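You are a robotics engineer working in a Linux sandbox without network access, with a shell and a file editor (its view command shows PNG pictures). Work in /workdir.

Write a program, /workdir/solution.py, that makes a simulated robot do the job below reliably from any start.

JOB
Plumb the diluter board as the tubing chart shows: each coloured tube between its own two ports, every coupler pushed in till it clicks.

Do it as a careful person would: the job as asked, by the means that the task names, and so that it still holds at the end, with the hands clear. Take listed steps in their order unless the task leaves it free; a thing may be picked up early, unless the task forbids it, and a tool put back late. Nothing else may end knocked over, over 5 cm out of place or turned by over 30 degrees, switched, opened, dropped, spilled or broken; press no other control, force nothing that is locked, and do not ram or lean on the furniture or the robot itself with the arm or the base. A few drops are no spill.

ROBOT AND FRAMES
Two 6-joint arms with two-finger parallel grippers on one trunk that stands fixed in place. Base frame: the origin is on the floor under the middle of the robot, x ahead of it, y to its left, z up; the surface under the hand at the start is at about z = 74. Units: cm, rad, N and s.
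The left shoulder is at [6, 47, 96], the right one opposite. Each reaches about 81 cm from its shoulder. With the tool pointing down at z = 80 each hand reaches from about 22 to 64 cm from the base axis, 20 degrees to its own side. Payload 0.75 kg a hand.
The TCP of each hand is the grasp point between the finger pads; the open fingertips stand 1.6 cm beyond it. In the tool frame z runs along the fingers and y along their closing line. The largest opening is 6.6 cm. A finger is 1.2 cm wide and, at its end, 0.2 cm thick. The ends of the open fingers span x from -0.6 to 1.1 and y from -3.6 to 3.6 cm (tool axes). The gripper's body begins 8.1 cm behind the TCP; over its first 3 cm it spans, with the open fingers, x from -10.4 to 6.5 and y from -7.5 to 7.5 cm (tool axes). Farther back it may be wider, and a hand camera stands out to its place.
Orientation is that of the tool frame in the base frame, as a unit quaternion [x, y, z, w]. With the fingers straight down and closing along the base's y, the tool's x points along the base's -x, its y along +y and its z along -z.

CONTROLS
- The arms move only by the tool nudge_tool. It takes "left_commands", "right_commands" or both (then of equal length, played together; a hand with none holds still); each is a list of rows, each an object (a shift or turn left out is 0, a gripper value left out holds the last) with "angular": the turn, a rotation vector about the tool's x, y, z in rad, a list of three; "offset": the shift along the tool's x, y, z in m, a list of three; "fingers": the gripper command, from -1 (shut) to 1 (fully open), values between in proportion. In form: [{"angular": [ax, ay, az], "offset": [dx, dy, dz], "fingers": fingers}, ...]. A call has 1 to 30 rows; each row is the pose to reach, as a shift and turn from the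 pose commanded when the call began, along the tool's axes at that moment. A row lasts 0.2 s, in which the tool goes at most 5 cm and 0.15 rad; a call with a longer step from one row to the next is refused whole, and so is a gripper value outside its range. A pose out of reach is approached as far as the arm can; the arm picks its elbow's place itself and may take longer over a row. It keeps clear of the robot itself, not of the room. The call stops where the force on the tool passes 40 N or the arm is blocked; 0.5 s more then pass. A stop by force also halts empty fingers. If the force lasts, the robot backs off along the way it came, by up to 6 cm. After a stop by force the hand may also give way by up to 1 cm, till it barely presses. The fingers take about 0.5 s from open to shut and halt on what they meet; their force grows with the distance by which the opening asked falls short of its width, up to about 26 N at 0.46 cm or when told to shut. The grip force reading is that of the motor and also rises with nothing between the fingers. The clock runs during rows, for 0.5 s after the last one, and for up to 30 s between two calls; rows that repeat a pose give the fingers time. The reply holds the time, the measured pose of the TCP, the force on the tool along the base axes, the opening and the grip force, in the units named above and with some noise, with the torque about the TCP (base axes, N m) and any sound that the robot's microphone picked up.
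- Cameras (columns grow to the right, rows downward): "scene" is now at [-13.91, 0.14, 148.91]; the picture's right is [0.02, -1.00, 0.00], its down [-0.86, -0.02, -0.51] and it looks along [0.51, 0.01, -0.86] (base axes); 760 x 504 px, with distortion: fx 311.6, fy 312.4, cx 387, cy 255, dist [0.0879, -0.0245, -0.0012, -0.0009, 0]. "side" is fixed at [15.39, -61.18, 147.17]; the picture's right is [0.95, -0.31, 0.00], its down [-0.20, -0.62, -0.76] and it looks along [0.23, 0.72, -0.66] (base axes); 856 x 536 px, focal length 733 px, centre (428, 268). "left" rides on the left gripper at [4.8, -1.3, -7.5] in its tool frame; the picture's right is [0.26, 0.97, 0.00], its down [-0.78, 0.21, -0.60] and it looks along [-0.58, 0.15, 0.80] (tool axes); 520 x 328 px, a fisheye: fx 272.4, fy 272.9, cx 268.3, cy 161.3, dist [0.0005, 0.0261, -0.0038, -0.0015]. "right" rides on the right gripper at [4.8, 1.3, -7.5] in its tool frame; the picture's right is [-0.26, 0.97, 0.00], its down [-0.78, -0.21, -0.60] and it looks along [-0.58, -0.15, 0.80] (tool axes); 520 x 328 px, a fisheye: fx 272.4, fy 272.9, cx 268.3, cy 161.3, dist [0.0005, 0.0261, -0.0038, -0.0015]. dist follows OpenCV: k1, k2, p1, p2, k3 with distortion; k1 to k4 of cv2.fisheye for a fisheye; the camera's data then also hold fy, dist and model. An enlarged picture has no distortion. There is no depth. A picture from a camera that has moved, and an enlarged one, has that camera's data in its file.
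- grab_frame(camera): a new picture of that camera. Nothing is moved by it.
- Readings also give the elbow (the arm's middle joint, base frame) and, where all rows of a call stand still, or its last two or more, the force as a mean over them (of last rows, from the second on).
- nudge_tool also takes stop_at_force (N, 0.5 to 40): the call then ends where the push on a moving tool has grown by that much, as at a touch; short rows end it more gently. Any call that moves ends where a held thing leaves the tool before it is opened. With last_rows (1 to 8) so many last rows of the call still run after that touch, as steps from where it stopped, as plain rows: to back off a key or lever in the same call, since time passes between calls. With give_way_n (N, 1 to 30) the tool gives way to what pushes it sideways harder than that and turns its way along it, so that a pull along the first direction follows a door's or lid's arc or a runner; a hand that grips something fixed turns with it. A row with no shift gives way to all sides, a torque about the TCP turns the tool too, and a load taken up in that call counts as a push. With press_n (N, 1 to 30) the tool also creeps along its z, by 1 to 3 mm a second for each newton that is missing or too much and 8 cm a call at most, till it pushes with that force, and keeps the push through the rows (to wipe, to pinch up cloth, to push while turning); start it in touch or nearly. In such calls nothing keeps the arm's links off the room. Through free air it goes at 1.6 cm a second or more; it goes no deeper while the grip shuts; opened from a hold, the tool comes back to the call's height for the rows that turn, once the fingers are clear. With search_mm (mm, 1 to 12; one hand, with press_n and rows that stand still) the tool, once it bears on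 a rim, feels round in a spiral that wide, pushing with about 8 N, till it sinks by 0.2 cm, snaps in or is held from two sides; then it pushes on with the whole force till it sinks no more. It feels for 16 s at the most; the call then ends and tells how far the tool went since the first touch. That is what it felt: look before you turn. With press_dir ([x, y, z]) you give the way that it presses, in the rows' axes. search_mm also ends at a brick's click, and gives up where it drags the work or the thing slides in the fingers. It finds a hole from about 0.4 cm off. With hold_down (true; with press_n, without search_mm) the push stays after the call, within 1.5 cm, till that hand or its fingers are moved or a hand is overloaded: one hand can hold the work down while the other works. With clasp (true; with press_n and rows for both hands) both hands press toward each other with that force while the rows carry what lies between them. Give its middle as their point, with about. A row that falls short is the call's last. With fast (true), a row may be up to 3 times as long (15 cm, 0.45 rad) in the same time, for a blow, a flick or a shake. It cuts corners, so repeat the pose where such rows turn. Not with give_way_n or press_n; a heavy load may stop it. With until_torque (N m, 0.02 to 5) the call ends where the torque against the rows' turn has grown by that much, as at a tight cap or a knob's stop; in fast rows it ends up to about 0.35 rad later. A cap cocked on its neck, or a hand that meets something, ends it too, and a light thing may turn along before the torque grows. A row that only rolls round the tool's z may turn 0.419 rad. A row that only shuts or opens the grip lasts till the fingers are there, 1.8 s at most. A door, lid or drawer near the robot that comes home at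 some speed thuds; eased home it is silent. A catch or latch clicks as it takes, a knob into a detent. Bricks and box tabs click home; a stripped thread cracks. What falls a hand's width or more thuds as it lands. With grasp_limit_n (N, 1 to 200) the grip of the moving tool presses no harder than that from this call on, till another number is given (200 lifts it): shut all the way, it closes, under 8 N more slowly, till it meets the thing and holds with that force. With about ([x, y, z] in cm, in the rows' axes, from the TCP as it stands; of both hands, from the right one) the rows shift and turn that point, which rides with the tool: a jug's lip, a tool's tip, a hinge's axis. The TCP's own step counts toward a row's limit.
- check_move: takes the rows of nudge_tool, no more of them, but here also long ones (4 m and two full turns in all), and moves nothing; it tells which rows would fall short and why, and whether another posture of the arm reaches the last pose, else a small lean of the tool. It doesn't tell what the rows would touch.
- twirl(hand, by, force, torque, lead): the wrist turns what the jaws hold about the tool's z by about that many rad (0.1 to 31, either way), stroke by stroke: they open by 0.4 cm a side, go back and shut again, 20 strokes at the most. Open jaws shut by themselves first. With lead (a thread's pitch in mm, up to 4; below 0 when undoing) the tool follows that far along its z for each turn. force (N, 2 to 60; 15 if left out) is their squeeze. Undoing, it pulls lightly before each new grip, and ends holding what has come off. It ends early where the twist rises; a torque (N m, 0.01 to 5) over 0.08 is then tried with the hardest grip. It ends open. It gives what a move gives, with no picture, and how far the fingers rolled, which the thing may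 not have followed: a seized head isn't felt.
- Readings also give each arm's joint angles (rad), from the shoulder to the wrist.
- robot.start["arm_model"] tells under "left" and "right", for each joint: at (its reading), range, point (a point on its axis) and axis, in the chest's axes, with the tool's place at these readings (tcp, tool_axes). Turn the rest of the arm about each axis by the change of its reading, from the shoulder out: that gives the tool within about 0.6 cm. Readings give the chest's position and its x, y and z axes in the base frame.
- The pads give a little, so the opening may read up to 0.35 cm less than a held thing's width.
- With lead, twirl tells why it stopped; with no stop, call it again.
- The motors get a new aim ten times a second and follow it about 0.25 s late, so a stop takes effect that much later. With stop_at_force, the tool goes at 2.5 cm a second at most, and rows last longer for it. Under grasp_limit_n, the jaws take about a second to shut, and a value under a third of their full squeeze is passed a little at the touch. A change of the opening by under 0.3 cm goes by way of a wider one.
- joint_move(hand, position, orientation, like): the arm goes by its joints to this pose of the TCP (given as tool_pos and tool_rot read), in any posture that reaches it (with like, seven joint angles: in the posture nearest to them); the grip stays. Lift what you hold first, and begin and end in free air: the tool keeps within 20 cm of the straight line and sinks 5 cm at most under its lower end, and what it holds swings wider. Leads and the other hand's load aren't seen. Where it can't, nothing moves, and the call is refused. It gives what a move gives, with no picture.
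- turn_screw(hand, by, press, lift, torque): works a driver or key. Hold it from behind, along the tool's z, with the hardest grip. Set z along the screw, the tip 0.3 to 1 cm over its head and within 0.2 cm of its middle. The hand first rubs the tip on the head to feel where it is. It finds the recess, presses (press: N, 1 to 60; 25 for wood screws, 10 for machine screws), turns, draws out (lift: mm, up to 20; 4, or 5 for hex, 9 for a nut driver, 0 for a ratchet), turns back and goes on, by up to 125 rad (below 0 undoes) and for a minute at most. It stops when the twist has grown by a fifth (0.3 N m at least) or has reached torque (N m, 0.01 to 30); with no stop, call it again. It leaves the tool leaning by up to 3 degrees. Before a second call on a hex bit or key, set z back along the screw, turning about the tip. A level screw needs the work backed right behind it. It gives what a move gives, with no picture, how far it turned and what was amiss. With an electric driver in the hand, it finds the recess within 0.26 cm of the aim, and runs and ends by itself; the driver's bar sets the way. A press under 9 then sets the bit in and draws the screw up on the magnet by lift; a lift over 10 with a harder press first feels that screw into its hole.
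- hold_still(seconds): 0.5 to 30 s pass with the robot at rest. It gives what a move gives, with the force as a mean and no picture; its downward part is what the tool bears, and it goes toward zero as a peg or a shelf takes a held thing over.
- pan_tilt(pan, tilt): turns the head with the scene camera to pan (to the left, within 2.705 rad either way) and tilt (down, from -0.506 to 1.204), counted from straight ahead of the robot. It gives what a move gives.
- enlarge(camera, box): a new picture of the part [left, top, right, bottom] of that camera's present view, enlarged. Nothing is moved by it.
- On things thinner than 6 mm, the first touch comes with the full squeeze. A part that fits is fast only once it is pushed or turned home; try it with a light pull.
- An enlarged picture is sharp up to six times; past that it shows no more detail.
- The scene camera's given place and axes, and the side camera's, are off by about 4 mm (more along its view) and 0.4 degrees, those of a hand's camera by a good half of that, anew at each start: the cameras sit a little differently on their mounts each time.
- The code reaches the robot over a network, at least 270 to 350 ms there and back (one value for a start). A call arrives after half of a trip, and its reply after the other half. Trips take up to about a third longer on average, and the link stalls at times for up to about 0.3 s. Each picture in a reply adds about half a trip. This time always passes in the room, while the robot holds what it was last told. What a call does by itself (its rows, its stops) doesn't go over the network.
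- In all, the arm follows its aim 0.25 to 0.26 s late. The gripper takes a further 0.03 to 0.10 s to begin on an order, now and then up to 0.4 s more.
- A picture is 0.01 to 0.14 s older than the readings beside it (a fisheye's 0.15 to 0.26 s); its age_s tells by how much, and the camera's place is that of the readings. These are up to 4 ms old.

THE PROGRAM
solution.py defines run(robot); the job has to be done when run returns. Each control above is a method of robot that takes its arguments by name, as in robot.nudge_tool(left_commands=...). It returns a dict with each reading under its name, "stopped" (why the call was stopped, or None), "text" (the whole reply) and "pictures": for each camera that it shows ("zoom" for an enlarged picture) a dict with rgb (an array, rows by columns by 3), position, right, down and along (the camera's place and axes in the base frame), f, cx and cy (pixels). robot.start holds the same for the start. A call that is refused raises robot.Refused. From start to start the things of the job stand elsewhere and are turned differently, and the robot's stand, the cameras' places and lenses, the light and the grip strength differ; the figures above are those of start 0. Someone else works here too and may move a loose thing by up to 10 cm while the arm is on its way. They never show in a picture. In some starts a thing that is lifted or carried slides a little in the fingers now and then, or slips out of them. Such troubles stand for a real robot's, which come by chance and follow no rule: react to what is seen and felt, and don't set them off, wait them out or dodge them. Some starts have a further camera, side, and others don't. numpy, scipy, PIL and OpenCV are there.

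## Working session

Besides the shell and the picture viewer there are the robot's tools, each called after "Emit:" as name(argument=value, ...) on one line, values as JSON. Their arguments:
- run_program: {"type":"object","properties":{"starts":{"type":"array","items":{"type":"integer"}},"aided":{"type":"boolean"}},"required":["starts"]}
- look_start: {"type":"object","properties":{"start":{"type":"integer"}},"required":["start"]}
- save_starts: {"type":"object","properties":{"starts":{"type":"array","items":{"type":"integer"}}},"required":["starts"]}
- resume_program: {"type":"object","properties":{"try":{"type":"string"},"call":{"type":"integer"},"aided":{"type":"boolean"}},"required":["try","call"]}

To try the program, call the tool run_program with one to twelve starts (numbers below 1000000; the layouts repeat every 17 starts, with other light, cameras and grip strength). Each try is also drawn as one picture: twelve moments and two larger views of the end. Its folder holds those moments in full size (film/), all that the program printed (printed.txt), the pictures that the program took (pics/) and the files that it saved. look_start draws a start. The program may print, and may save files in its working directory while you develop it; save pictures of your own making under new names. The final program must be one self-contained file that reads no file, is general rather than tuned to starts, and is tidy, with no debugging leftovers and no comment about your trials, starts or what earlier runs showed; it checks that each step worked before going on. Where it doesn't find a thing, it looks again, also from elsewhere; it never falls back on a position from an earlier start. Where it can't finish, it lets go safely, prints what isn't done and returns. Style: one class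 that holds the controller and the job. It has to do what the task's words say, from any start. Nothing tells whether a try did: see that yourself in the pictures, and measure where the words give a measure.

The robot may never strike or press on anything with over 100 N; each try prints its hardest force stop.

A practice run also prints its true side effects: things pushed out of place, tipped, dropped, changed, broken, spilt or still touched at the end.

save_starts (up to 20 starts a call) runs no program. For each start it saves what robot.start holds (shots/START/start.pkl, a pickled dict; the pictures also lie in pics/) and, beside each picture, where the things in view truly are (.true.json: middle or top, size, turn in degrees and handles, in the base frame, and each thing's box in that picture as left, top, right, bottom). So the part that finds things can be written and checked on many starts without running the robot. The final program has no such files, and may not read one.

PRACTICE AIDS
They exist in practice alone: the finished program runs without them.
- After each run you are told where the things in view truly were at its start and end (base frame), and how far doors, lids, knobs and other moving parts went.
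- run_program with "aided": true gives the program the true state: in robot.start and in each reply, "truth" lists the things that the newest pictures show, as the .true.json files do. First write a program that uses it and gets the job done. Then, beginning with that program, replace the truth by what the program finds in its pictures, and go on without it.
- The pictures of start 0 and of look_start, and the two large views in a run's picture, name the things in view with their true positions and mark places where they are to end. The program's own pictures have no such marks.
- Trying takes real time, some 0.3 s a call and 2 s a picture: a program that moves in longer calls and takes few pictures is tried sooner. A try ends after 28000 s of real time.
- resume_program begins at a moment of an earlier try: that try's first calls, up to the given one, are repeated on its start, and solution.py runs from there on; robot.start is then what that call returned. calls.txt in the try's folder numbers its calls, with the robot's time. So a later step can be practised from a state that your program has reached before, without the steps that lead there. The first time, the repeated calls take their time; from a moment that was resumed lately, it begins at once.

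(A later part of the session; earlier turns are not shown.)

```bash
cd /workdir; cat src/b_vision.py
```

```text
# ---------------------------------------------------------------- looking

HUES = {"blue": 220, "green": 139, "red": 2, "yellow": 47}
COLOURS = (*HUES, "black")


def ramp(values, zero, one):
    return np.clip((values - zero) / (one - zero), 0, 1)


def grey_cast(rgb):
    """The colour that this camera gives to the grey things that fill most of its view."""
    pixels = cv2.blur(rgb.astype(np.float32), (5, 5))[::4, ::4].reshape(-1, 3)
    pixels = pixels[(pixels.min(axis=1) > 35) & (pixels.max(axis=1) < 245)]
    return np.median(pixels / pixels.mean(axis=1, keepdims=True), axis=0)


def develop(shot, place, cast=None):
    """An enlarged picture, taken from this place, with its colour cast taken out."""
    cast = grey_cast(shot["rgb"]) if cast is None else cast
    rgb = cv2.GaussianBlur((shot["rgb"] / cast / 255).astype(np.float32), (0, 0), 0.7)
    return {"rgb": rgb, "hsv": cv2.cvtColor(rgb, cv2.COLOR_RGB2HSV), "cast": cast,
            "shade": np.log(rgb.mean(axis=2) + 0.03),
            "eye": place[:3, 3], "view": inverse(place),
            "f": shot["f"], "cx": shot["cx"], "cy": shot["cy"]}


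def disc(radius):
    return cv2.getStructuringElement(cv2.MORPH_ELLIPSE, (2 * int(radius) + 1,) * 2)


def likeness(picture, colour, depth):
    """For each pixel, from 0 to 1, how much it looks like a tube of this colour at this depth."""
    hue, saturation, value = cv2.split(picture["hsv"])
    if colour in HUES:
        off_hue = np.abs((hue - HUES[colour] + 180) % 360 - 180)
        slack = 10 if colour == "yellow" else 24
        return ramp(off_hue, slack, slack / 2) * ramp(saturation, 0.3, 0.5)
    span = 2 * int(2.2 * picture["f"] / depth) + 1
    around = cv2.morphologyEx(cv2.medianBlur(value, 5), cv2.MORPH_CLOSE,
                              np.ones((span, span), np.uint8))
    dark = ramp(value / (around + 0.01), 0.72, 0.45)
    dark = cv2.morphologyEx(dark, cv2.MORPH_CLOSE, disc(max(1, 0.15 * picture["f"] / depth)))
    return dark * ramp(saturation * value / (around + 0.01), 0.25, 0.12)


def cover(picture, bodies):
    """A mask of what these convex bodies, each a set of points, hide in the picture."""
    mask = np.zeros(picture["shade"].shape, np.uint8)
    for points in bodies:
        pixels = np.clip(project(picture, points), -9999, 9999).astype(np.int32)
        cv2.fillConvexPoly(mask, cv2.convexHull(pixels), 1)
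    return mask.astype(np.float32)


def scattered(spread, count):
    return np.random.default_rng(0).uniform(-1, 1, (int(count), len(spread))) * spread


def climb(score, trials, step, rounds=10):
    """The best parameters, and their score, found by scattering ever closer round the best."""
    random = np.random.default_rng(0)
    for _ in range(rounds):
        best = trials[np.argsort(-score(trials))[:8]]
        scatter = random.normal(size=(len(best), 40, len(step))) * step
        trials = np.concatenate([best, (best[:, None] + scatter).reshape(-1, len(step))])
        step = step * 0.8
    scores = score(trials)
    return trials[scores.argmax()], float(scores.max())


def fit_edges(picture, outline, start, spread, reach, hidden=None):
    """Lay a model's outline on the picture's edges, keeping within spread of start.

    outline(parameters) gives points and their outward directions. Returns the parameters and
    the share of the points in view that ended on an edge."""
    spread = np.asarray(spread, float)
    parameters = np.array(start, float)
    height, width = picture["shade"].shape
    for window in np.geomspace(max(reach, 2.5), 2.5, 6):
        points, outward = outline(parameters)
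        pixels = project(picture, points)
        normals = unit(project(picture, points + 0.01 * outward) - pixels)
        steps = np.arange(-np.ceil(window) - 1, np.ceil(window) + 1.1, 0.25)
        across = pixels[:, None] + steps[:, None] * normals[:, None]
        sideways = normals[:, None, ::-1] * [1, -1]
        profile = sum(sample(picture["rgb"], across + side * sideways) for side in (-1.5, 0, 1.5))
        slope = np.linalg.norm(profile[:, 8:] - profile[:, :-8], axis=2)
        slope /= profile.mean(axis=(1, 2))[:, None] + 0.15
        steps = steps[4:-4]
        peak = (slope * np.exp(-0.5 * (steps / window) ** 2)).argmax(axis=1)
        strength = slope[np.arange(len(peak)), peak]
        crest = np.maximum(slope - 0.6 * strength[:, None], 0)
        crest *= np.abs(steps - steps[peak][:, None]) < 2
        misses = (crest * steps).sum(axis=1) / (crest.sum(axis=1) + 1e-9)
        seen = ((pixels > 2) & (pixels < [width - 3, height - 3])).all(axis=1)
        if hidden is not None:
            seen &= sample(hidden, pixels[None])[0] < 0.5
        trust = seen * ramp(strength, 0.06, 0.3)
        gradient = np.column_stack([
            ((project(picture, outline(parameters + nudge)[0]) - pixels) * normals).sum(axis=1)
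            for nudge in np.diag(spread * 1e-3)]) * 1e3
        change = np.zeros(len(spread))
        for scale in (window, window / 2, window / 4):
            weights = 2 * trust / (1 + ((misses - gradient @ change) / scale) ** 2) ** 2
            change = np.linalg.solve(
                gradient.T * weights @ gradient + np.eye(len(spread)),
                gradient.T @ (weights * misses) - (parameters - start) / spread)
        parameters = parameters + change * spread
    on_edge = (np.abs(misses - gradient @ change) < 1.2) & (trust > 0.2)
    return parameters, on_edge.sum() / max(seen.sum(), 0.4 * len(seen))


# A coupler's profile, as (place along its axis, radius).
BARREL, STEM, TIP = 0.74, 0.32, 2.1
FRONT_RIM = np.array([(0.62, BARREL), (0.7, 0.66)])
REAR_RIM = np.array([(-1.7, BARREL), (-TIP, 0.49)])
TIP_RIM = np.array([(1.8, STEM), (TIP, 0.17)])


def silhouette(eye, centres, axis, stem=False):
    """Points on the outlines of couplers seen from eye, and the outward direction at each."""
    to_eye = eye - centres
    along = (to_eye * axis).sum(axis=-1, keepdims=True)
    away = np.maximum(np.linalg.norm(to_eye - along * axis, axis=-1, keepdims=True), 1.5)
    sideways = np.cross(axis, to_eye) / away
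    lengthways = axis * np.linalg.norm(to_eye, axis=-1, keepdims=True) / away
    sides = [(place, BARREL) for place in np.linspace(-1.6, 0.55, 12)]
    ends = [(FRONT_RIM, 1, (0.4, 0.46, 0.52, 0.58)), (REAR_RIM, -1, (0.37, 0.44))]
    if stem:
        sides += [(place, STEM) for place in np.linspace(1.1, 1.7, 4)]
        ends.append((TIP_RIM, 1, (0.02, 0.06, 0.1)))
    points, outward = [], []
    for place, radius in sides:
        for sign in (1, -1):
            points.append(centres + place * axis
                          + sign * sideways * radius / np.sqrt(1 - (radius / away) ** 2))
            outward.append(sign * sideways)
    for rim, end, offsets in ends:
        for offset in offsets:
            bulge = np.sqrt(rim[:, 1] ** 2 - offset ** 2) * np.sign(end * (rim[:, 0] - along))
            places = along + (rim[:, 0] - along) * away / (away - bulge)
            place = end * (end * places).max(axis=-1, keepdims=True)
            for sign in (1, -1):
                points.append(centres + place * axis + sign * offset * sideways)
                outward.append(end * lengthways)
    return np.stack(points, axis=-2), np.stack(outward, axis=-2)


def coupler_scores(picture, like, centres, axis, gap, hidden=None):
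    """How well couplers at these places match the likeness image: 1 at best, 0 for no match."""
    def look(points):
        pixels = project(picture, points)
        seen = 1 if hidden is None else 1 - sample(hidden, pixels)
        return sample(like, pixels) * seen + 0.3 * (1 - seen)

    points, outward = silhouette(picture["eye"], centres, axis)
    contrast = look(points - gap * outward) - look(points + gap * outward)
    spine = look(centres[:, None] + np.array([-3.0, -2.5, -1.5, -0.7, 0.1, 1.7])[:, None]
                 * axis[:, None])
    return 0.7 * contrast.mean(axis=1) + spine @ [0.075, 0.075, 0.05, 0.05, 0.05, -0.15]


def fit_coupler(picture, colour, centre, axis, reach, lean, hidden=None):
    """Find a coupler within reach (cm) and lean (rad) of a guess in a close picture.

    Returns its centre, its axis and how sure that is, from 0 to 1."""
    frame = axes(centre - picture["eye"], axis)
    tilts = axes(axis, frame[:, 1])[:, :2]
    depth = distance(centre, picture["eye"])
    like = likeness(picture, colour, depth)

    def placed(parameters):
        return (centre + parameters[..., :3] @ frame.T,
                unit(axis + parameters[..., 3:] @ tilts.T))

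    def score(gap):
        return lambda trials: (coupler_scores(picture, like, *placed(trials), gap, hidden)
                               - 0.02 * ((trials / spread) ** 2).sum(axis=1))

    spread = np.array([reach, reach, min(reach, 2.0), lean, lean])
    trials = scattered(spread, 400 + 1500 * reach ** 2)
    step = np.array([0.15, 0.15, 0.4, 0.08, 0.1])
    rough, _ = climb(score(0.25), trials, step, 6)
    rough, match = climb(score(0.1), rough[None], step / 2)
    fits = []
    for tilt in (0, 0.1, -0.1, 0.2, -0.2):
        fits.append(fit_edges(
            picture, lambda parameters: silhouette(picture["eye"], *placed(parameters), stem=True),
            rough + [0, 0, 0, 0, tilt], [0.2, 0.2, 0.6, 0.1, 0.15], 0.08 * picture["f"] / depth, hidden))
        if fits[-1][1] > 0.93:
            break
    fine, on_edge = max(fits, key=lambda fit: fit[1])
    return *placed(fine), match, on_edge


def circle(radius, count):
    angles = np.arange(count) * 2 * np.pi / count
    return radius * np.column_stack([np.cos(angles), np.sin(angles), np.zeros(count)])


def ring_scores(picture, centres):
    """How much darker than the block round it a port's ring at each of these places would be."""
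    def shade(radius):
        return sample(picture["shade"], project(picture, centres[:, None] + circle(radius, 16)))

    return np.tanh(2 * (shade(1.02) - shade(0.66))).mean(axis=1)


def fit_port(picture, centre, reach, hidden=None):
    """Find a port's ring within reach of a guess. Returns its centre and how sure that is."""
    frame = axes(centre - picture["eye"], UP)
    spread = np.array([reach, reach, min(reach, 1.5)])
    trials = scattered(spread, 400 + 2500 * reach ** 2)
    rough, match = climb(
        lambda trials: (ring_scores(picture, centre + trials @ frame.T)
                        - 0.03 * ((trials / spread) ** 2).sum(axis=1)),
        trials, np.array([0.06, 0.1, 0.5]))
    rim = circle(1, 64)
    ray = frame[:, 2]
    wall = RING_HEIGHT * (rim @ ray < 0)[:, None]

    def outline(parameters):
        tilt = turn([*parameters[3:], 0])
        return (centre + frame @ parameters[:3] + (RING_RADIUS * rim - wall * UP) @ tilt.T,
                unit(np.cross(ray, np.cross(UP, rim) @ tilt.T)))

    fine, on_edge = fit_edges(picture, outline, [*rough, 0, 0], [0.2, 0.2, 1.0, 0.06, 0.06],
                              0.1 * picture["f"] / distance(centre, picture["eye"]), hidden)
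    return centre + frame @ fine[:3], turn([*fine[3:], 0]) @ UP, match, on_edge


def board_pose(parameters):
    return pose_of([parameters[0], parameters[1], 0], turn([0, 0, parameters[2]]))


def find_board(picture):
    """The board's pose, from the pattern of its ten rings, and how clearly they show."""
    cell = 0.25
    xs, ys = np.arange(25, 80, cell), np.arange(-45, 45, cell)
    grid = np.stack(np.meshgrid(xs, ys, [PORT_Z], indexing="ij"), axis=-1)[:, :, 0]
    rings = np.stack([ring_scores(picture, row) for row in grid]).astype(np.float32)

    def score(trials):
        places = (trials[:, :1] + 1j * trials[:, 1:2]
                  + np.exp(1j * trials[:, 2:]) * (PORT_XY @ [1, 1j]))
        cells = np.stack([places.imag - ys[0], places.real - xs[0]], axis=-1) / cell
        return sample(rings, cells).mean(axis=1)

    peaks = np.argwhere((rings == cv2.dilate(rings, disc(4))) & (rings > 0.25))
    peaks = peaks[np.argsort(-rings[tuple(peaks.T)])[:80]]
    if len(peaks) < 5:
        return np.eye(4), 0.0
    trials = np.array([[*(grid[tuple(peak)][:2] - turn([0, 0, yaw])[:2, :2] @ port), yaw]
                       for peak in peaks for port in PORT_XY[4:8]
                       for yaw in np.arange(-0.6, 0.61, 0.02)])
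    best, match = climb(score, trials, np.array([0.15, 0.15, 0.01]))
    return board_pose(best), match


def finger_points(opening, sign, back, x, y):
    """Points of a finger, back from its end: x from -1 to 1 across it, y from 0 to 1 outward."""
    back, x, y = np.broadcast_arrays(back, x, y)
    thickness = (1 - y) * 0.088 * back + y * (0.17 + 0.29 * back)
    return np.stack([x * (0.55 + 0.27 * back), sign * (opening / 2 + thickness), 1.6 - back], axis=-1)


def finger_cover(picture, tool, opening):
    corners = np.meshgrid([0, 6.0], [-1, 1], [0, 1])
    return cover(picture, [carry(tool, finger_points(opening, sign, *corners).reshape(-1, 3))
                           for sign in (1, -1)])


def fit_fingers(picture, tool, opening):
    """How far the fingers seem to lie from their place, in tool axes, and how sure that is."""
    back, across = np.linspace(0.15, 1.6, 10), np.linspace(-0.75, 0.75, 10)
    points = np.concatenate([finger_points(opening, sign, *edge) for sign in (1, -1)
                             for edge in ((back, 1, 1), (back, -1, 0), (0, across, 0))])
    outward = np.repeat(unit([direction for sign in (1, -1) for direction in
                              ((1, 0.3 * sign, 0.8), (0, -sign, 0), (0, -sign, 0))]), 10, axis=0)

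    def score(trials):
        outside, inside = (sample(picture["shade"], project(
            picture, carry(tool, points + gap * outward + trials[:, None]))) for gap in (0.1, -0.1))
        return np.tanh(2 * (outside - inside)).mean(axis=1)

    rough, _ = climb(score, scattered([1, 1, 1], 4000), np.full(3, 0.1))
    return fit_edges(picture, lambda shift: (carry(tool, points + shift), outward @ tool[:3, :3].T),
                     rough, np.full(3, 0.3), 0.06 * picture["f"] / 10)


def thick_spots(like, radius, count):
    """Pixels in the middle of the thickest patches of a likeness image, the thickest first."""
    mean = cv2.GaussianBlur(like, (0, 0), 0.6 * radius)
    spots = np.argwhere((mean == cv2.dilate(mean, disc(2 * radius))) & (mean > 0.35))
    kept = []
    for spot in spots[np.argsort(-mean[tuple(spots.T)])][:50 * count]:
        if len(kept) < count and all(distance(spot[::-1], other) > 2 * radius for other in kept):
            kept.append(spot[::-1].astype(float))
    return kept


def read_chart(picture, board):
    """The two ports of each colour, as the dots on the chart behind the board show; or None."""
    hue, saturation, _ = cv2.split(cv2.blur(picture["hsv"], (5, 5)))
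    field = (np.abs(hue - 42) < 14) & (saturation > 0.14) & (saturation < 0.42)
    field = field * (1 - cover(picture, [carry(board, [(x, y, z) for x in (-60, 9) for y in (-40, 40)
                                                       for z in (TABLE_Z, 75.5)])]))
    field = cv2.morphologyEx(field.astype(np.uint8), cv2.MORPH_OPEN, disc(2))
    contours, _ = cv2.findContours(field, cv2.RETR_EXTERNAL, cv2.CHAIN_APPROX_SIMPLE)
    if not contours:
        return None
    sheet = cv2.fillConvexPoly(np.zeros(field.shape, np.float32),
                               cv2.convexHull(max(contours, key=cv2.contourArea)), 1)
    depth = distance(carry(board, [18, 0, 87]), picture["eye"])
    dots = [dot for colour in COLOURS for dot in
            thick_spots(likeness(picture, colour, depth) * sheet, 0.7 * picture["f"] / depth, 2)]
    if len(dots) != len(PORTS):
        return None
    dots, pattern = np.array(dots), -PORT_XY[:, ::-1]
    scaled = [(points - points.mean(axis=0)) / points.std(axis=0) * pattern.std(axis=0)
              for points in (dots, pattern)]
    _, order = linear_sum_assignment(cdist(*scaled, "sqeuclidean"))
    mapping, _ = cv2.findHomography(dots, pattern[order])
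    if mapping is None or np.abs(
            cv2.perspectiveTransform(dots[None], mapping)[0] - pattern[order]).max() > 1.2:
        return None
    names = np.array(list(PORTS))[order].reshape(-1, 2).tolist()
    return dict(zip(COLOURS, names))


def resting_coupler(picture, like, board, pixel, outward_from=None):
    """The coupler that best explains a thick patch of the overview, and its score.

    It lies flat, or stands on its tip if its tube arches over from the port outward_from."""
    below = carry(inverse(board), at_height(picture, pixel, 76.0))
    floor = 75.2 if (np.abs(below[:2]) < [7.7, 21.5]).all() else TABLE_Z

    def placed(trials):
        heading, dip = trials[..., 2], np.clip(trials[..., 3], 0, 1.5)
        axis = np.stack([np.cos(heading) * np.cos(dip), np.sin(heading) * np.cos(dip),
                         -np.sin(dip)], axis=-1)
        height = floor + np.maximum(2.8 * np.sin(dip), 1.3 * np.sin(dip) + 0.75 * np.cos(dip))
        return at_height(picture, pixel + trials[..., :2], height[..., None]) + 0.7 * axis, axis

    def score(trials):
        centres, axis = placed(trials)
        if outward_from is None:
            oddness = np.abs(axis[:, 2])
        else:
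            usual = 0.6 * unit((centres - outward_from) * [1, 1, 0]) - 0.8 * UP
            oddness = 0.5 * np.linalg.norm(axis - usual, axis=1)
        end_on = ramp(np.abs(axis @ sight(picture, pixel)), 0.9, 1.0)
        return coupler_scores(picture, like, centres, axis, 0.2) - 0.15 * oddness - 0.3 * end_on

    scale = picture["f"] / distance(picture["eye"], carry(board, below))
    trials = np.random.default_rng(0).uniform([-0.5 * scale, -0.5 * scale, -np.pi, -0.5],
                                              [0.5 * scale, 0.5 * scale, np.pi, 1.4], (1000, 4))
    best, match = climb(score, trials, np.array([0.15 * scale, 0.15 * scale, 0.15, 0.15]), 8)
    return placed(best), match
```

```bash
cd /workdir; cat src/c_plan.py; cat dev/tail.py
```

```text
# ---------------------------------------------------------------- shapes and ways

GRIP_ANGLE = np.radians(52)     # between the fingers and a coupler that is to be plugged in
FINGER_CORNER = np.array([0.55, 0.0, 1.6])
HELD_WIDTH, PICK_OPENING, WIDE_OPENING = 1.3, 2.7, 5.0
SEATED_Z, HOVER_Z = 78.85, 82.5
STANDOFF = 0.65                 # of a tube's length: how far a loose end stands from an upright one
DECK_X, DECK_Z = 18.3, 83.0

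# The board's parts, as (x from, x to, y from, y to, top).
BOARD_PARTS = np.array(
    [(-8.2, 8.2, -21.8, 21.8, 75.2), (-5.5, 5.2, 17.3, 20.7, PORT_Z),
     (-5.5, 5.2, -20.7, -17.3, PORT_Z), (3.2, 6.4, -4.6, 4.6, 78.4),
     (-5.4, -3.4, -12.0, 12.0, 77.3), (-5.3, -3.5, -8.9, -7.1, 79.2),
     (-0.5, 0.5, 20.7, 23.0, 77.2), (-0.5, 0.5, -23.0, -20.7, 77.2)]
    + [(x - 2.0, x + 1.4, y - 1.5, y + 1.5, PORT_Z) for x, y in PORT_XY if abs(y) < 15])
KNOB = (-4.4, -8.0)


def box_points(low, high, spacing=1.5):
    """Points all over the surface of a box."""
    lines = [np.linspace(a, b, int(np.ceil((b - a) / spacing)) + 1) for a, b in zip(low, high)]
    points = np.stack(np.meshgrid(*lines), axis=-1).reshape(-1, 3)
    return points[((points == low) | (points == high)).any(axis=1)]


@functools.cache
def gripper_points(opening):
    """The surface of a gripper, its cameras and its wrist, in the tool frame."""
    grid = np.meshgrid([0, 0.5, 1, 1.6, 2.4, 3.4, 4.5, 5.6, 6.8, 8], [-1, 0, 1], [0, 1])
    fingers = [finger_points(opening, sign, *grid).reshape(-1, 3) for sign in (1, -1)]
    return np.concatenate(fingers + [
        box_points((-3.5, -7.5, -10.4), (2.6, 7.5, -8.0)),
        box_points((3.0, -2.4, -11.0), (6.3, 2.4, -7.0)),
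        box_points((-11.2, -2.2, -13.8), (-5.0, 2.2, -9.6), 2.1),
        box_points((-3.5, -3.5, -23.0), (3.5, 3.5, -11.0), 2.4)])


@functools.cache
def gripper_tree(opening):
    return cKDTree(gripper_points(opening))


def solid_gaps(points, parts):
    """How far points in the board's frame are from the table, the chart and these parts."""
    x, y, z = np.moveaxis(points, -1, 0)
    gaps = np.minimum(z - TABLE_Z, 11.5 + 0.35 * (z - TABLE_Z) - x)
    low = z < parts[:, 4].max() + 2
    x, y, z = x[low, None], y[low, None], z[low, None]
    beyond = np.stack([np.maximum(parts[:, 0] - x, x - parts[:, 1]),
                       np.maximum(parts[:, 2] - y, y - parts[:, 3]), z - parts[:, 4]])
    outside = np.linalg.norm(np.maximum(beyond, 0), axis=0) + np.minimum(beyond.max(axis=0), 0)
    gaps[low] = np.minimum(gaps[low], outside.min(axis=1))
    return gaps


def arch(first, second, length):
    """Points along a tube whose couplers' centres are this far apart when it lies straight."""
    part = np.linspace(0, 1, 25)[:, None]
    (start, leave), (end, arrive) = [(centre - TIP * axis, -axis) for centre, axis in (first, second)]
    for handle in np.arange(1.0, length):
        curve = ((1 - part) ** 3 * start + 3 * (1 - part) ** 2 * part * (start + handle * leave)
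                 + 3 * (1 - part) * part ** 2 * (end + handle * arrive) + part ** 3 * end)
        if np.linalg.norm(np.diff(curve, axis=0), axis=1).sum() > length - 2 * TIP:
            break
    return curve


def grasp_pose(centre, axis, inward, angle=GRIP_ANGLE):
    """The tool's pose on a coupler, the fingers coming in along inward, at angle to its axis.

    The fingers' ends stay well behind the barrel's front, which has to reach the port."""
    rotation = axes(np.cos(angle) * axis + np.sin(angle) * inward, axis)
    lowest = np.cos(angle) * 2 * FINGER_CORNER[0]
    depth = 0.57 - lowest + 0.25 * ramp(abs(axis[2]), 0.2, 0.6)
    return pose_of(centre - 0.15 * axis + depth * inward - rotation @ FINGER_CORNER, rotation)


def backed_off(grasp, back):
    """The pose from which the fingers slide onto a coupler."""
    return shifted(grasp, back * unit(UP - 2 * grasp[:3, 2]))


def posed_upright(held, centre, heading):
    """The tool's pose that has the held coupler upright at centre, the fingers on this heading."""
    rotation = axes(-UP, level(heading)) @ axes(held[1], UP).T
    return pose_of(centre - rotation @ held[0], rotation)


def along_line(stops, count):
    """Evenly spaced points on the line through these stops."""
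    run = np.concatenate([[0], np.cumsum(np.linalg.norm(np.diff(stops, axis=0), axis=1) + 1e-6)])
    marks = np.linspace(0, run[-1], count)
    return np.column_stack([np.interp(marks, run, column) for column in np.transpose(stops)])


def carrying(start, point, stops, tilt, yaw, timing=(0, 1, 0, 1)):
    """Tool poses that take a point of the tool by the stops, while it tilts and yaws.

    timing gives the shares of the way at which tilting, then yawing, begin and end."""
    stops = np.array([carry(start, point), *stops])
    rate = np.linalg.norm(tilt) / (timing[1] - timing[0]) + abs(yaw) / (timing[3] - timing[2])
    count = int(max(np.linalg.norm(np.diff(stops, axis=0), axis=1).sum() / 2, rate / 0.09)) + 2
    path = []
    for share, place in zip(np.linspace(0, 1, count), along_line(stops, count)):
        rotation = (turn(UP * yaw * ramp(share, *timing[2:]))
                    @ turn(tilt * ramp(share, *timing[:2])) @ start[:3, :3])
        path.append(pose_of(place - rotation @ point, rotation))
    return path[1:]


def swing_onto(direction, goal):
    """The least turn, as a rotation vector, that takes one direction onto another."""
    normal = np.cross(direction, goal)
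    return normal / max(np.linalg.norm(normal), 1e-9) * angle_between(direction, goal)


def trailed(loose, stops, length):
    """Where a tube's loose end comes to stand when the other, upright, goes by the stops."""
    loose = loose[:2]
    for share, held in zip(np.linspace(0, 1, 40), along_line(stops, 40)[:, :2]):
        reach = length * (1 - (1 - STANDOFF) * ramp(share, 0, 0.5))
        loose = held + unit(loose - held) * np.clip(distance(loose, held), 0.55 * length, reach)
    return np.array([*loose, TABLE_Z])


# ================================================================ DEV TAIL
import os, pickle, time, traceback
np.set_printoptions(precision=2, suppress=True, linewidth=220)
os.makedirs('dbg', exist_ok=True)
_TR = open('trace.txt', 'w'); _S = {'depth': 0, 'P': None, 'n': 0, 'pic': 0}
def note(*a):
    P = _S['P']; t = P.readings['t'] if P is not None and hasattr(P, 'readings') else 0
    print('%6.1f #%-3d' % (t, _S['n']), '  ' * _S['depth'] + ' '.join(fmt(x) for x in a), file=_TR, flush=True)
def fmt(x):
    if isinstance(x, np.ndarray):
        if x.shape == (4, 4): return '<%s z%s>' % (x[:3, 3].round(2), x[:3, 2].round(2))
        if x.size > 12: return 'arr%s' % (x.shape,)
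        return str(x.round(2))
    if isinstance(x, (float, np.floating)): return '%.2f' % x
    if isinstance(x, dict): return 'pic%d' % x['id'] if 'id' in x else '{' + ', '.join('%s:%s' % (k, fmt(v)) for k, v in x.items()) + '}'
    if isinstance(x, (list, tuple)): return '[%d items]' % len(x) if len(x) > 7 else '(' + ', '.join(fmt(v) for v in x) + ')'
    return str(x)
def _bgr(p): return np.ascontiguousarray((np.clip(p['rgb'] / max(0.3, np.percentile(p['rgb'], 99)), 0, 1) ** 0.85 * 255).astype(np.uint8)[..., ::-1])
def _dots(im, p, P, c=(255, 0, 255), r=1.3):
    for u in project(p, np.reshape(P, (-1, 3))): cv2.circle(im, tuple(np.round(np.clip(u, -9999, 9999) * 16).astype(int)), int(r * 16), c, -1, cv2.LINE_AA, 4)
def _draw(p, P, c=(255, 0, 255), text=''):
    im = p.setdefault('im', None)
    if im is None: im = p['im'] = _bgr(p); p['ln'] = 0; cv2.putText(im, str(p['id']), (4, im.shape[0] - 8), 0, 0.9, (0, 255, 255), 2)
    _dots(im, p, P, c); p['ln'] += 1
    cv2.putText(im, text, (4, 22 * p['ln']), 0, 0.7, c, 2)
    cv2.imwrite('dbg/%03d.jpg' % p['id'], im)
_develop = develop
def develop(shot, place, cast=None):
    p = _develop(shot, place, cast); _S['pic'] += 1; p['id'] = _S['pic']
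    P = _S['P']
    pickle.dump(({k: shot[k] for k in ('f', 'cx', 'cy')}, cv2.imencode('.png', shot['rgb'])[1], place, p['cast'], P.readings.get('truth'),
                 {k: v for k, v in P.readings.items() if k not in ('pictures', 'truth', 'arm_model')}, dict(P.drift), P.board), open('dbg/%03d.pkl' % p['id'], 'wb'))
    _draw(p, np.zeros((0, 3)))
    return p
def _keep(name, p, a, r):
    with open('dbg/fits.pkl', 'ab') as f: pickle.dump((name, p['id'], [cv2.imencode('.png', (x * 255).astype(np.uint8))[1] if isinstance(x, np.ndarray) and x.size > 9999 else x for x in a], r), f)
_fc, _fp, _ff = fit_coupler, fit_port, fit_fingers
def fit_coupler(p, *a):
    r = _fc(p, *a); note('fit_coupler', p, a[0], 'guess', a[1], a[2], 'd', r[0] - a[1], 'ax', r[1], 'deg', np.degrees(angle_between(r[1], a[2])), 'm', r[2], r[3])
    _draw(p, silhouette(p['eye'], r[0], r[1], True)[0], text='c %.2f %.2f' % r[2:4]); _keep('coupler', p, a, r); return r
def fit_port(p, *a):
    r = _fp(p, *a); note('fit_port', p, 'guess', a[0], 'd', r[0] - a[0], 'n', r[1], 'm', r[2], r[3])
    _draw(p, r[0] + circle(RING_RADIUS, 24) @ axes(r[1], [1, 0, 0]).T, (0, 255, 0), 'p %.2f %.2f' % r[2:4]); _keep('port', p, a, r); return r
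def fit_fingers(p, tool, opening):
    r = _ff(p, tool, opening); note('fit_fingers', p, r)
    back = np.linspace(0, 1.6, 8)
    _draw(p, carry(tool, np.concatenate([finger_points(opening, s, back, *e) for s in (1, -1) for e in ((1, 1), (-1, 0))]) + r[0]), (255, 255, 0), 'f %.2f' % r[1]); _keep('fingers', p, (tool, opening), r); return r
def _trace(name, args=True):
    f = getattr(Plumber, name, None)
    if f is None: return
    def g(self, *a, **k):
        _S['P'] = self; note('>', name, *(a if args else a[:1]), *([k] if k else [])); _S['depth'] += 1; t0 = time.process_time()
        try: r = f(self, *a, **k)
        finally: _S['depth'] -= 1
        note('<', name, r, '(%.1fs cpu)' % (time.process_time() - t0)); return r
    setattr(Plumber, name, g)
for _n in ('find_board_and_chart calibrate pick line_up plug press let_go advance plan_plugging plan_shifting shift_coupler put_down in_hand verify deliver regrip tug').split(): _trace(_n)
_call = Plumber.call
def call(self, control, **k):
    _S['P'] = self
    with open('states.pkl', 'ab') as f: pickle.dump((_S['n'], {a: ({x: y for x, y in b.items() if x not in ('pictures', 'truth', 'arm_model')} if a == 'readings' else b) for a, b in self.__dict__.items() if a not in ('robot', 'lenses', 'scene_look', 'overview')}), f)
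    r = _call(self, control, **k); _S['n'] += 1
    with open('calls.pkl', 'ab') as f: pickle.dump((control, k, {a: b for a, b in r.items() if a != 'pictures'}), f)
    if not os.path.exists('lenses.pkl'): pickle.dump(self.lenses, open('lenses.pkl', 'wb'))
    extra = [l for l in r['text'].split('\n') if any(w in l for w in ('heard', 'reach', 'short', 'felt', 'sank', 'touch', 'left the', 'slid', 'search', 'spiral'))]
    if r.get('stopped') or extra: note('!!', control, r.get('stopped'), ' | '.join(extra)[:400])
    return r
Plumber.call = call
_follow = Plumber.follow
def follow(self, hand, path, opening=None, **k):
    r = _follow(self, hand, path, opening, **k); e = inverse(path[-1]) @ self.tool(hand)
    note('follow', hand[0], len(path), 'to', path[-1], 'err', self.tool(hand)[:3, 3] - path[-1][:3, 3], 'deg', np.degrees(np.linalg.norm(rotvec_of(e))), 'w', self.opening(hand), 'F', np.array(self.readings[hand + '_contact_force']), '' if r else 'STOPPED')
    return r
Plumber.follow = follow
_grip = Plumber.grip
def grip(self, hand, opening, **k):
    r = _grip(self, hand, opening, **k); note('grip', hand[0], opening, '->', self.opening(hand), self.readings[hand + '_finger_force']); return r
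Plumber.grip = grip
_survey = Plumber.survey
def survey(self, *a, **k):
    looks = []; sl = self.scene_look
    self.scene_look = lambda *b: looks.append(sl(*b)) or looks[-1]
    try: r = _survey(self, *a, **k)
    finally: del self.scene_look
    T = self.readings.get('truth') or []
    for col, cs in self.loose.items():
        for c in cs:
            _draw(looks[-1], silhouette(looks[-1]['eye'], *c, True)[0])
            ts = [np.array(t['centre']) - c[0] for t in T if t['name'] == col + ' coupler']
            note('  seen', col, looks[-1], c[0], c[1], 'true-seen', min(ts, key=np.linalg.norm) if ts else None)
    return r
Plumber.survey = survey
def run(robot):
    if 'RESUME' in globals():
        d = '/workdir/runs/%s/' % RESUME[0]; P = Plumber.__new__(Plumber); P.robot = robot; _S['n'] = RESUME[1]
        if os.path.exists(d + 'states.pkl'):
            P.lenses = pickle.load(open(d + 'lenses.pkl', 'rb')); f = open(d + 'states.pkl', 'rb')
            while True:
                n, st = pickle.load(f)
                if n == RESUME[1]: break
            P.__dict__.update(st); P.readings.update(robot.start)
        else:
            P.readings = dict(robot.start); P.lenses = {}; P.drift = {h: np.zeros(3) for h in SIDE}; P.lead = {h: np.zeros(6) for h in SIDE}; P.seated = {}
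    else: P = Plumber(robot)
    _S['P'] = P
    try: (DEV_RUN(P) if 'DEV_RUN' in globals() else P.run())
    except Exception:
        note(traceback.format_exc()); print(traceback.format_exc()[-600:])
    note('END seated', P.seated); print('t=%.0f calls=%d pics=%d' % (P.readings['t'], _S['n'], _S['pic']))
```

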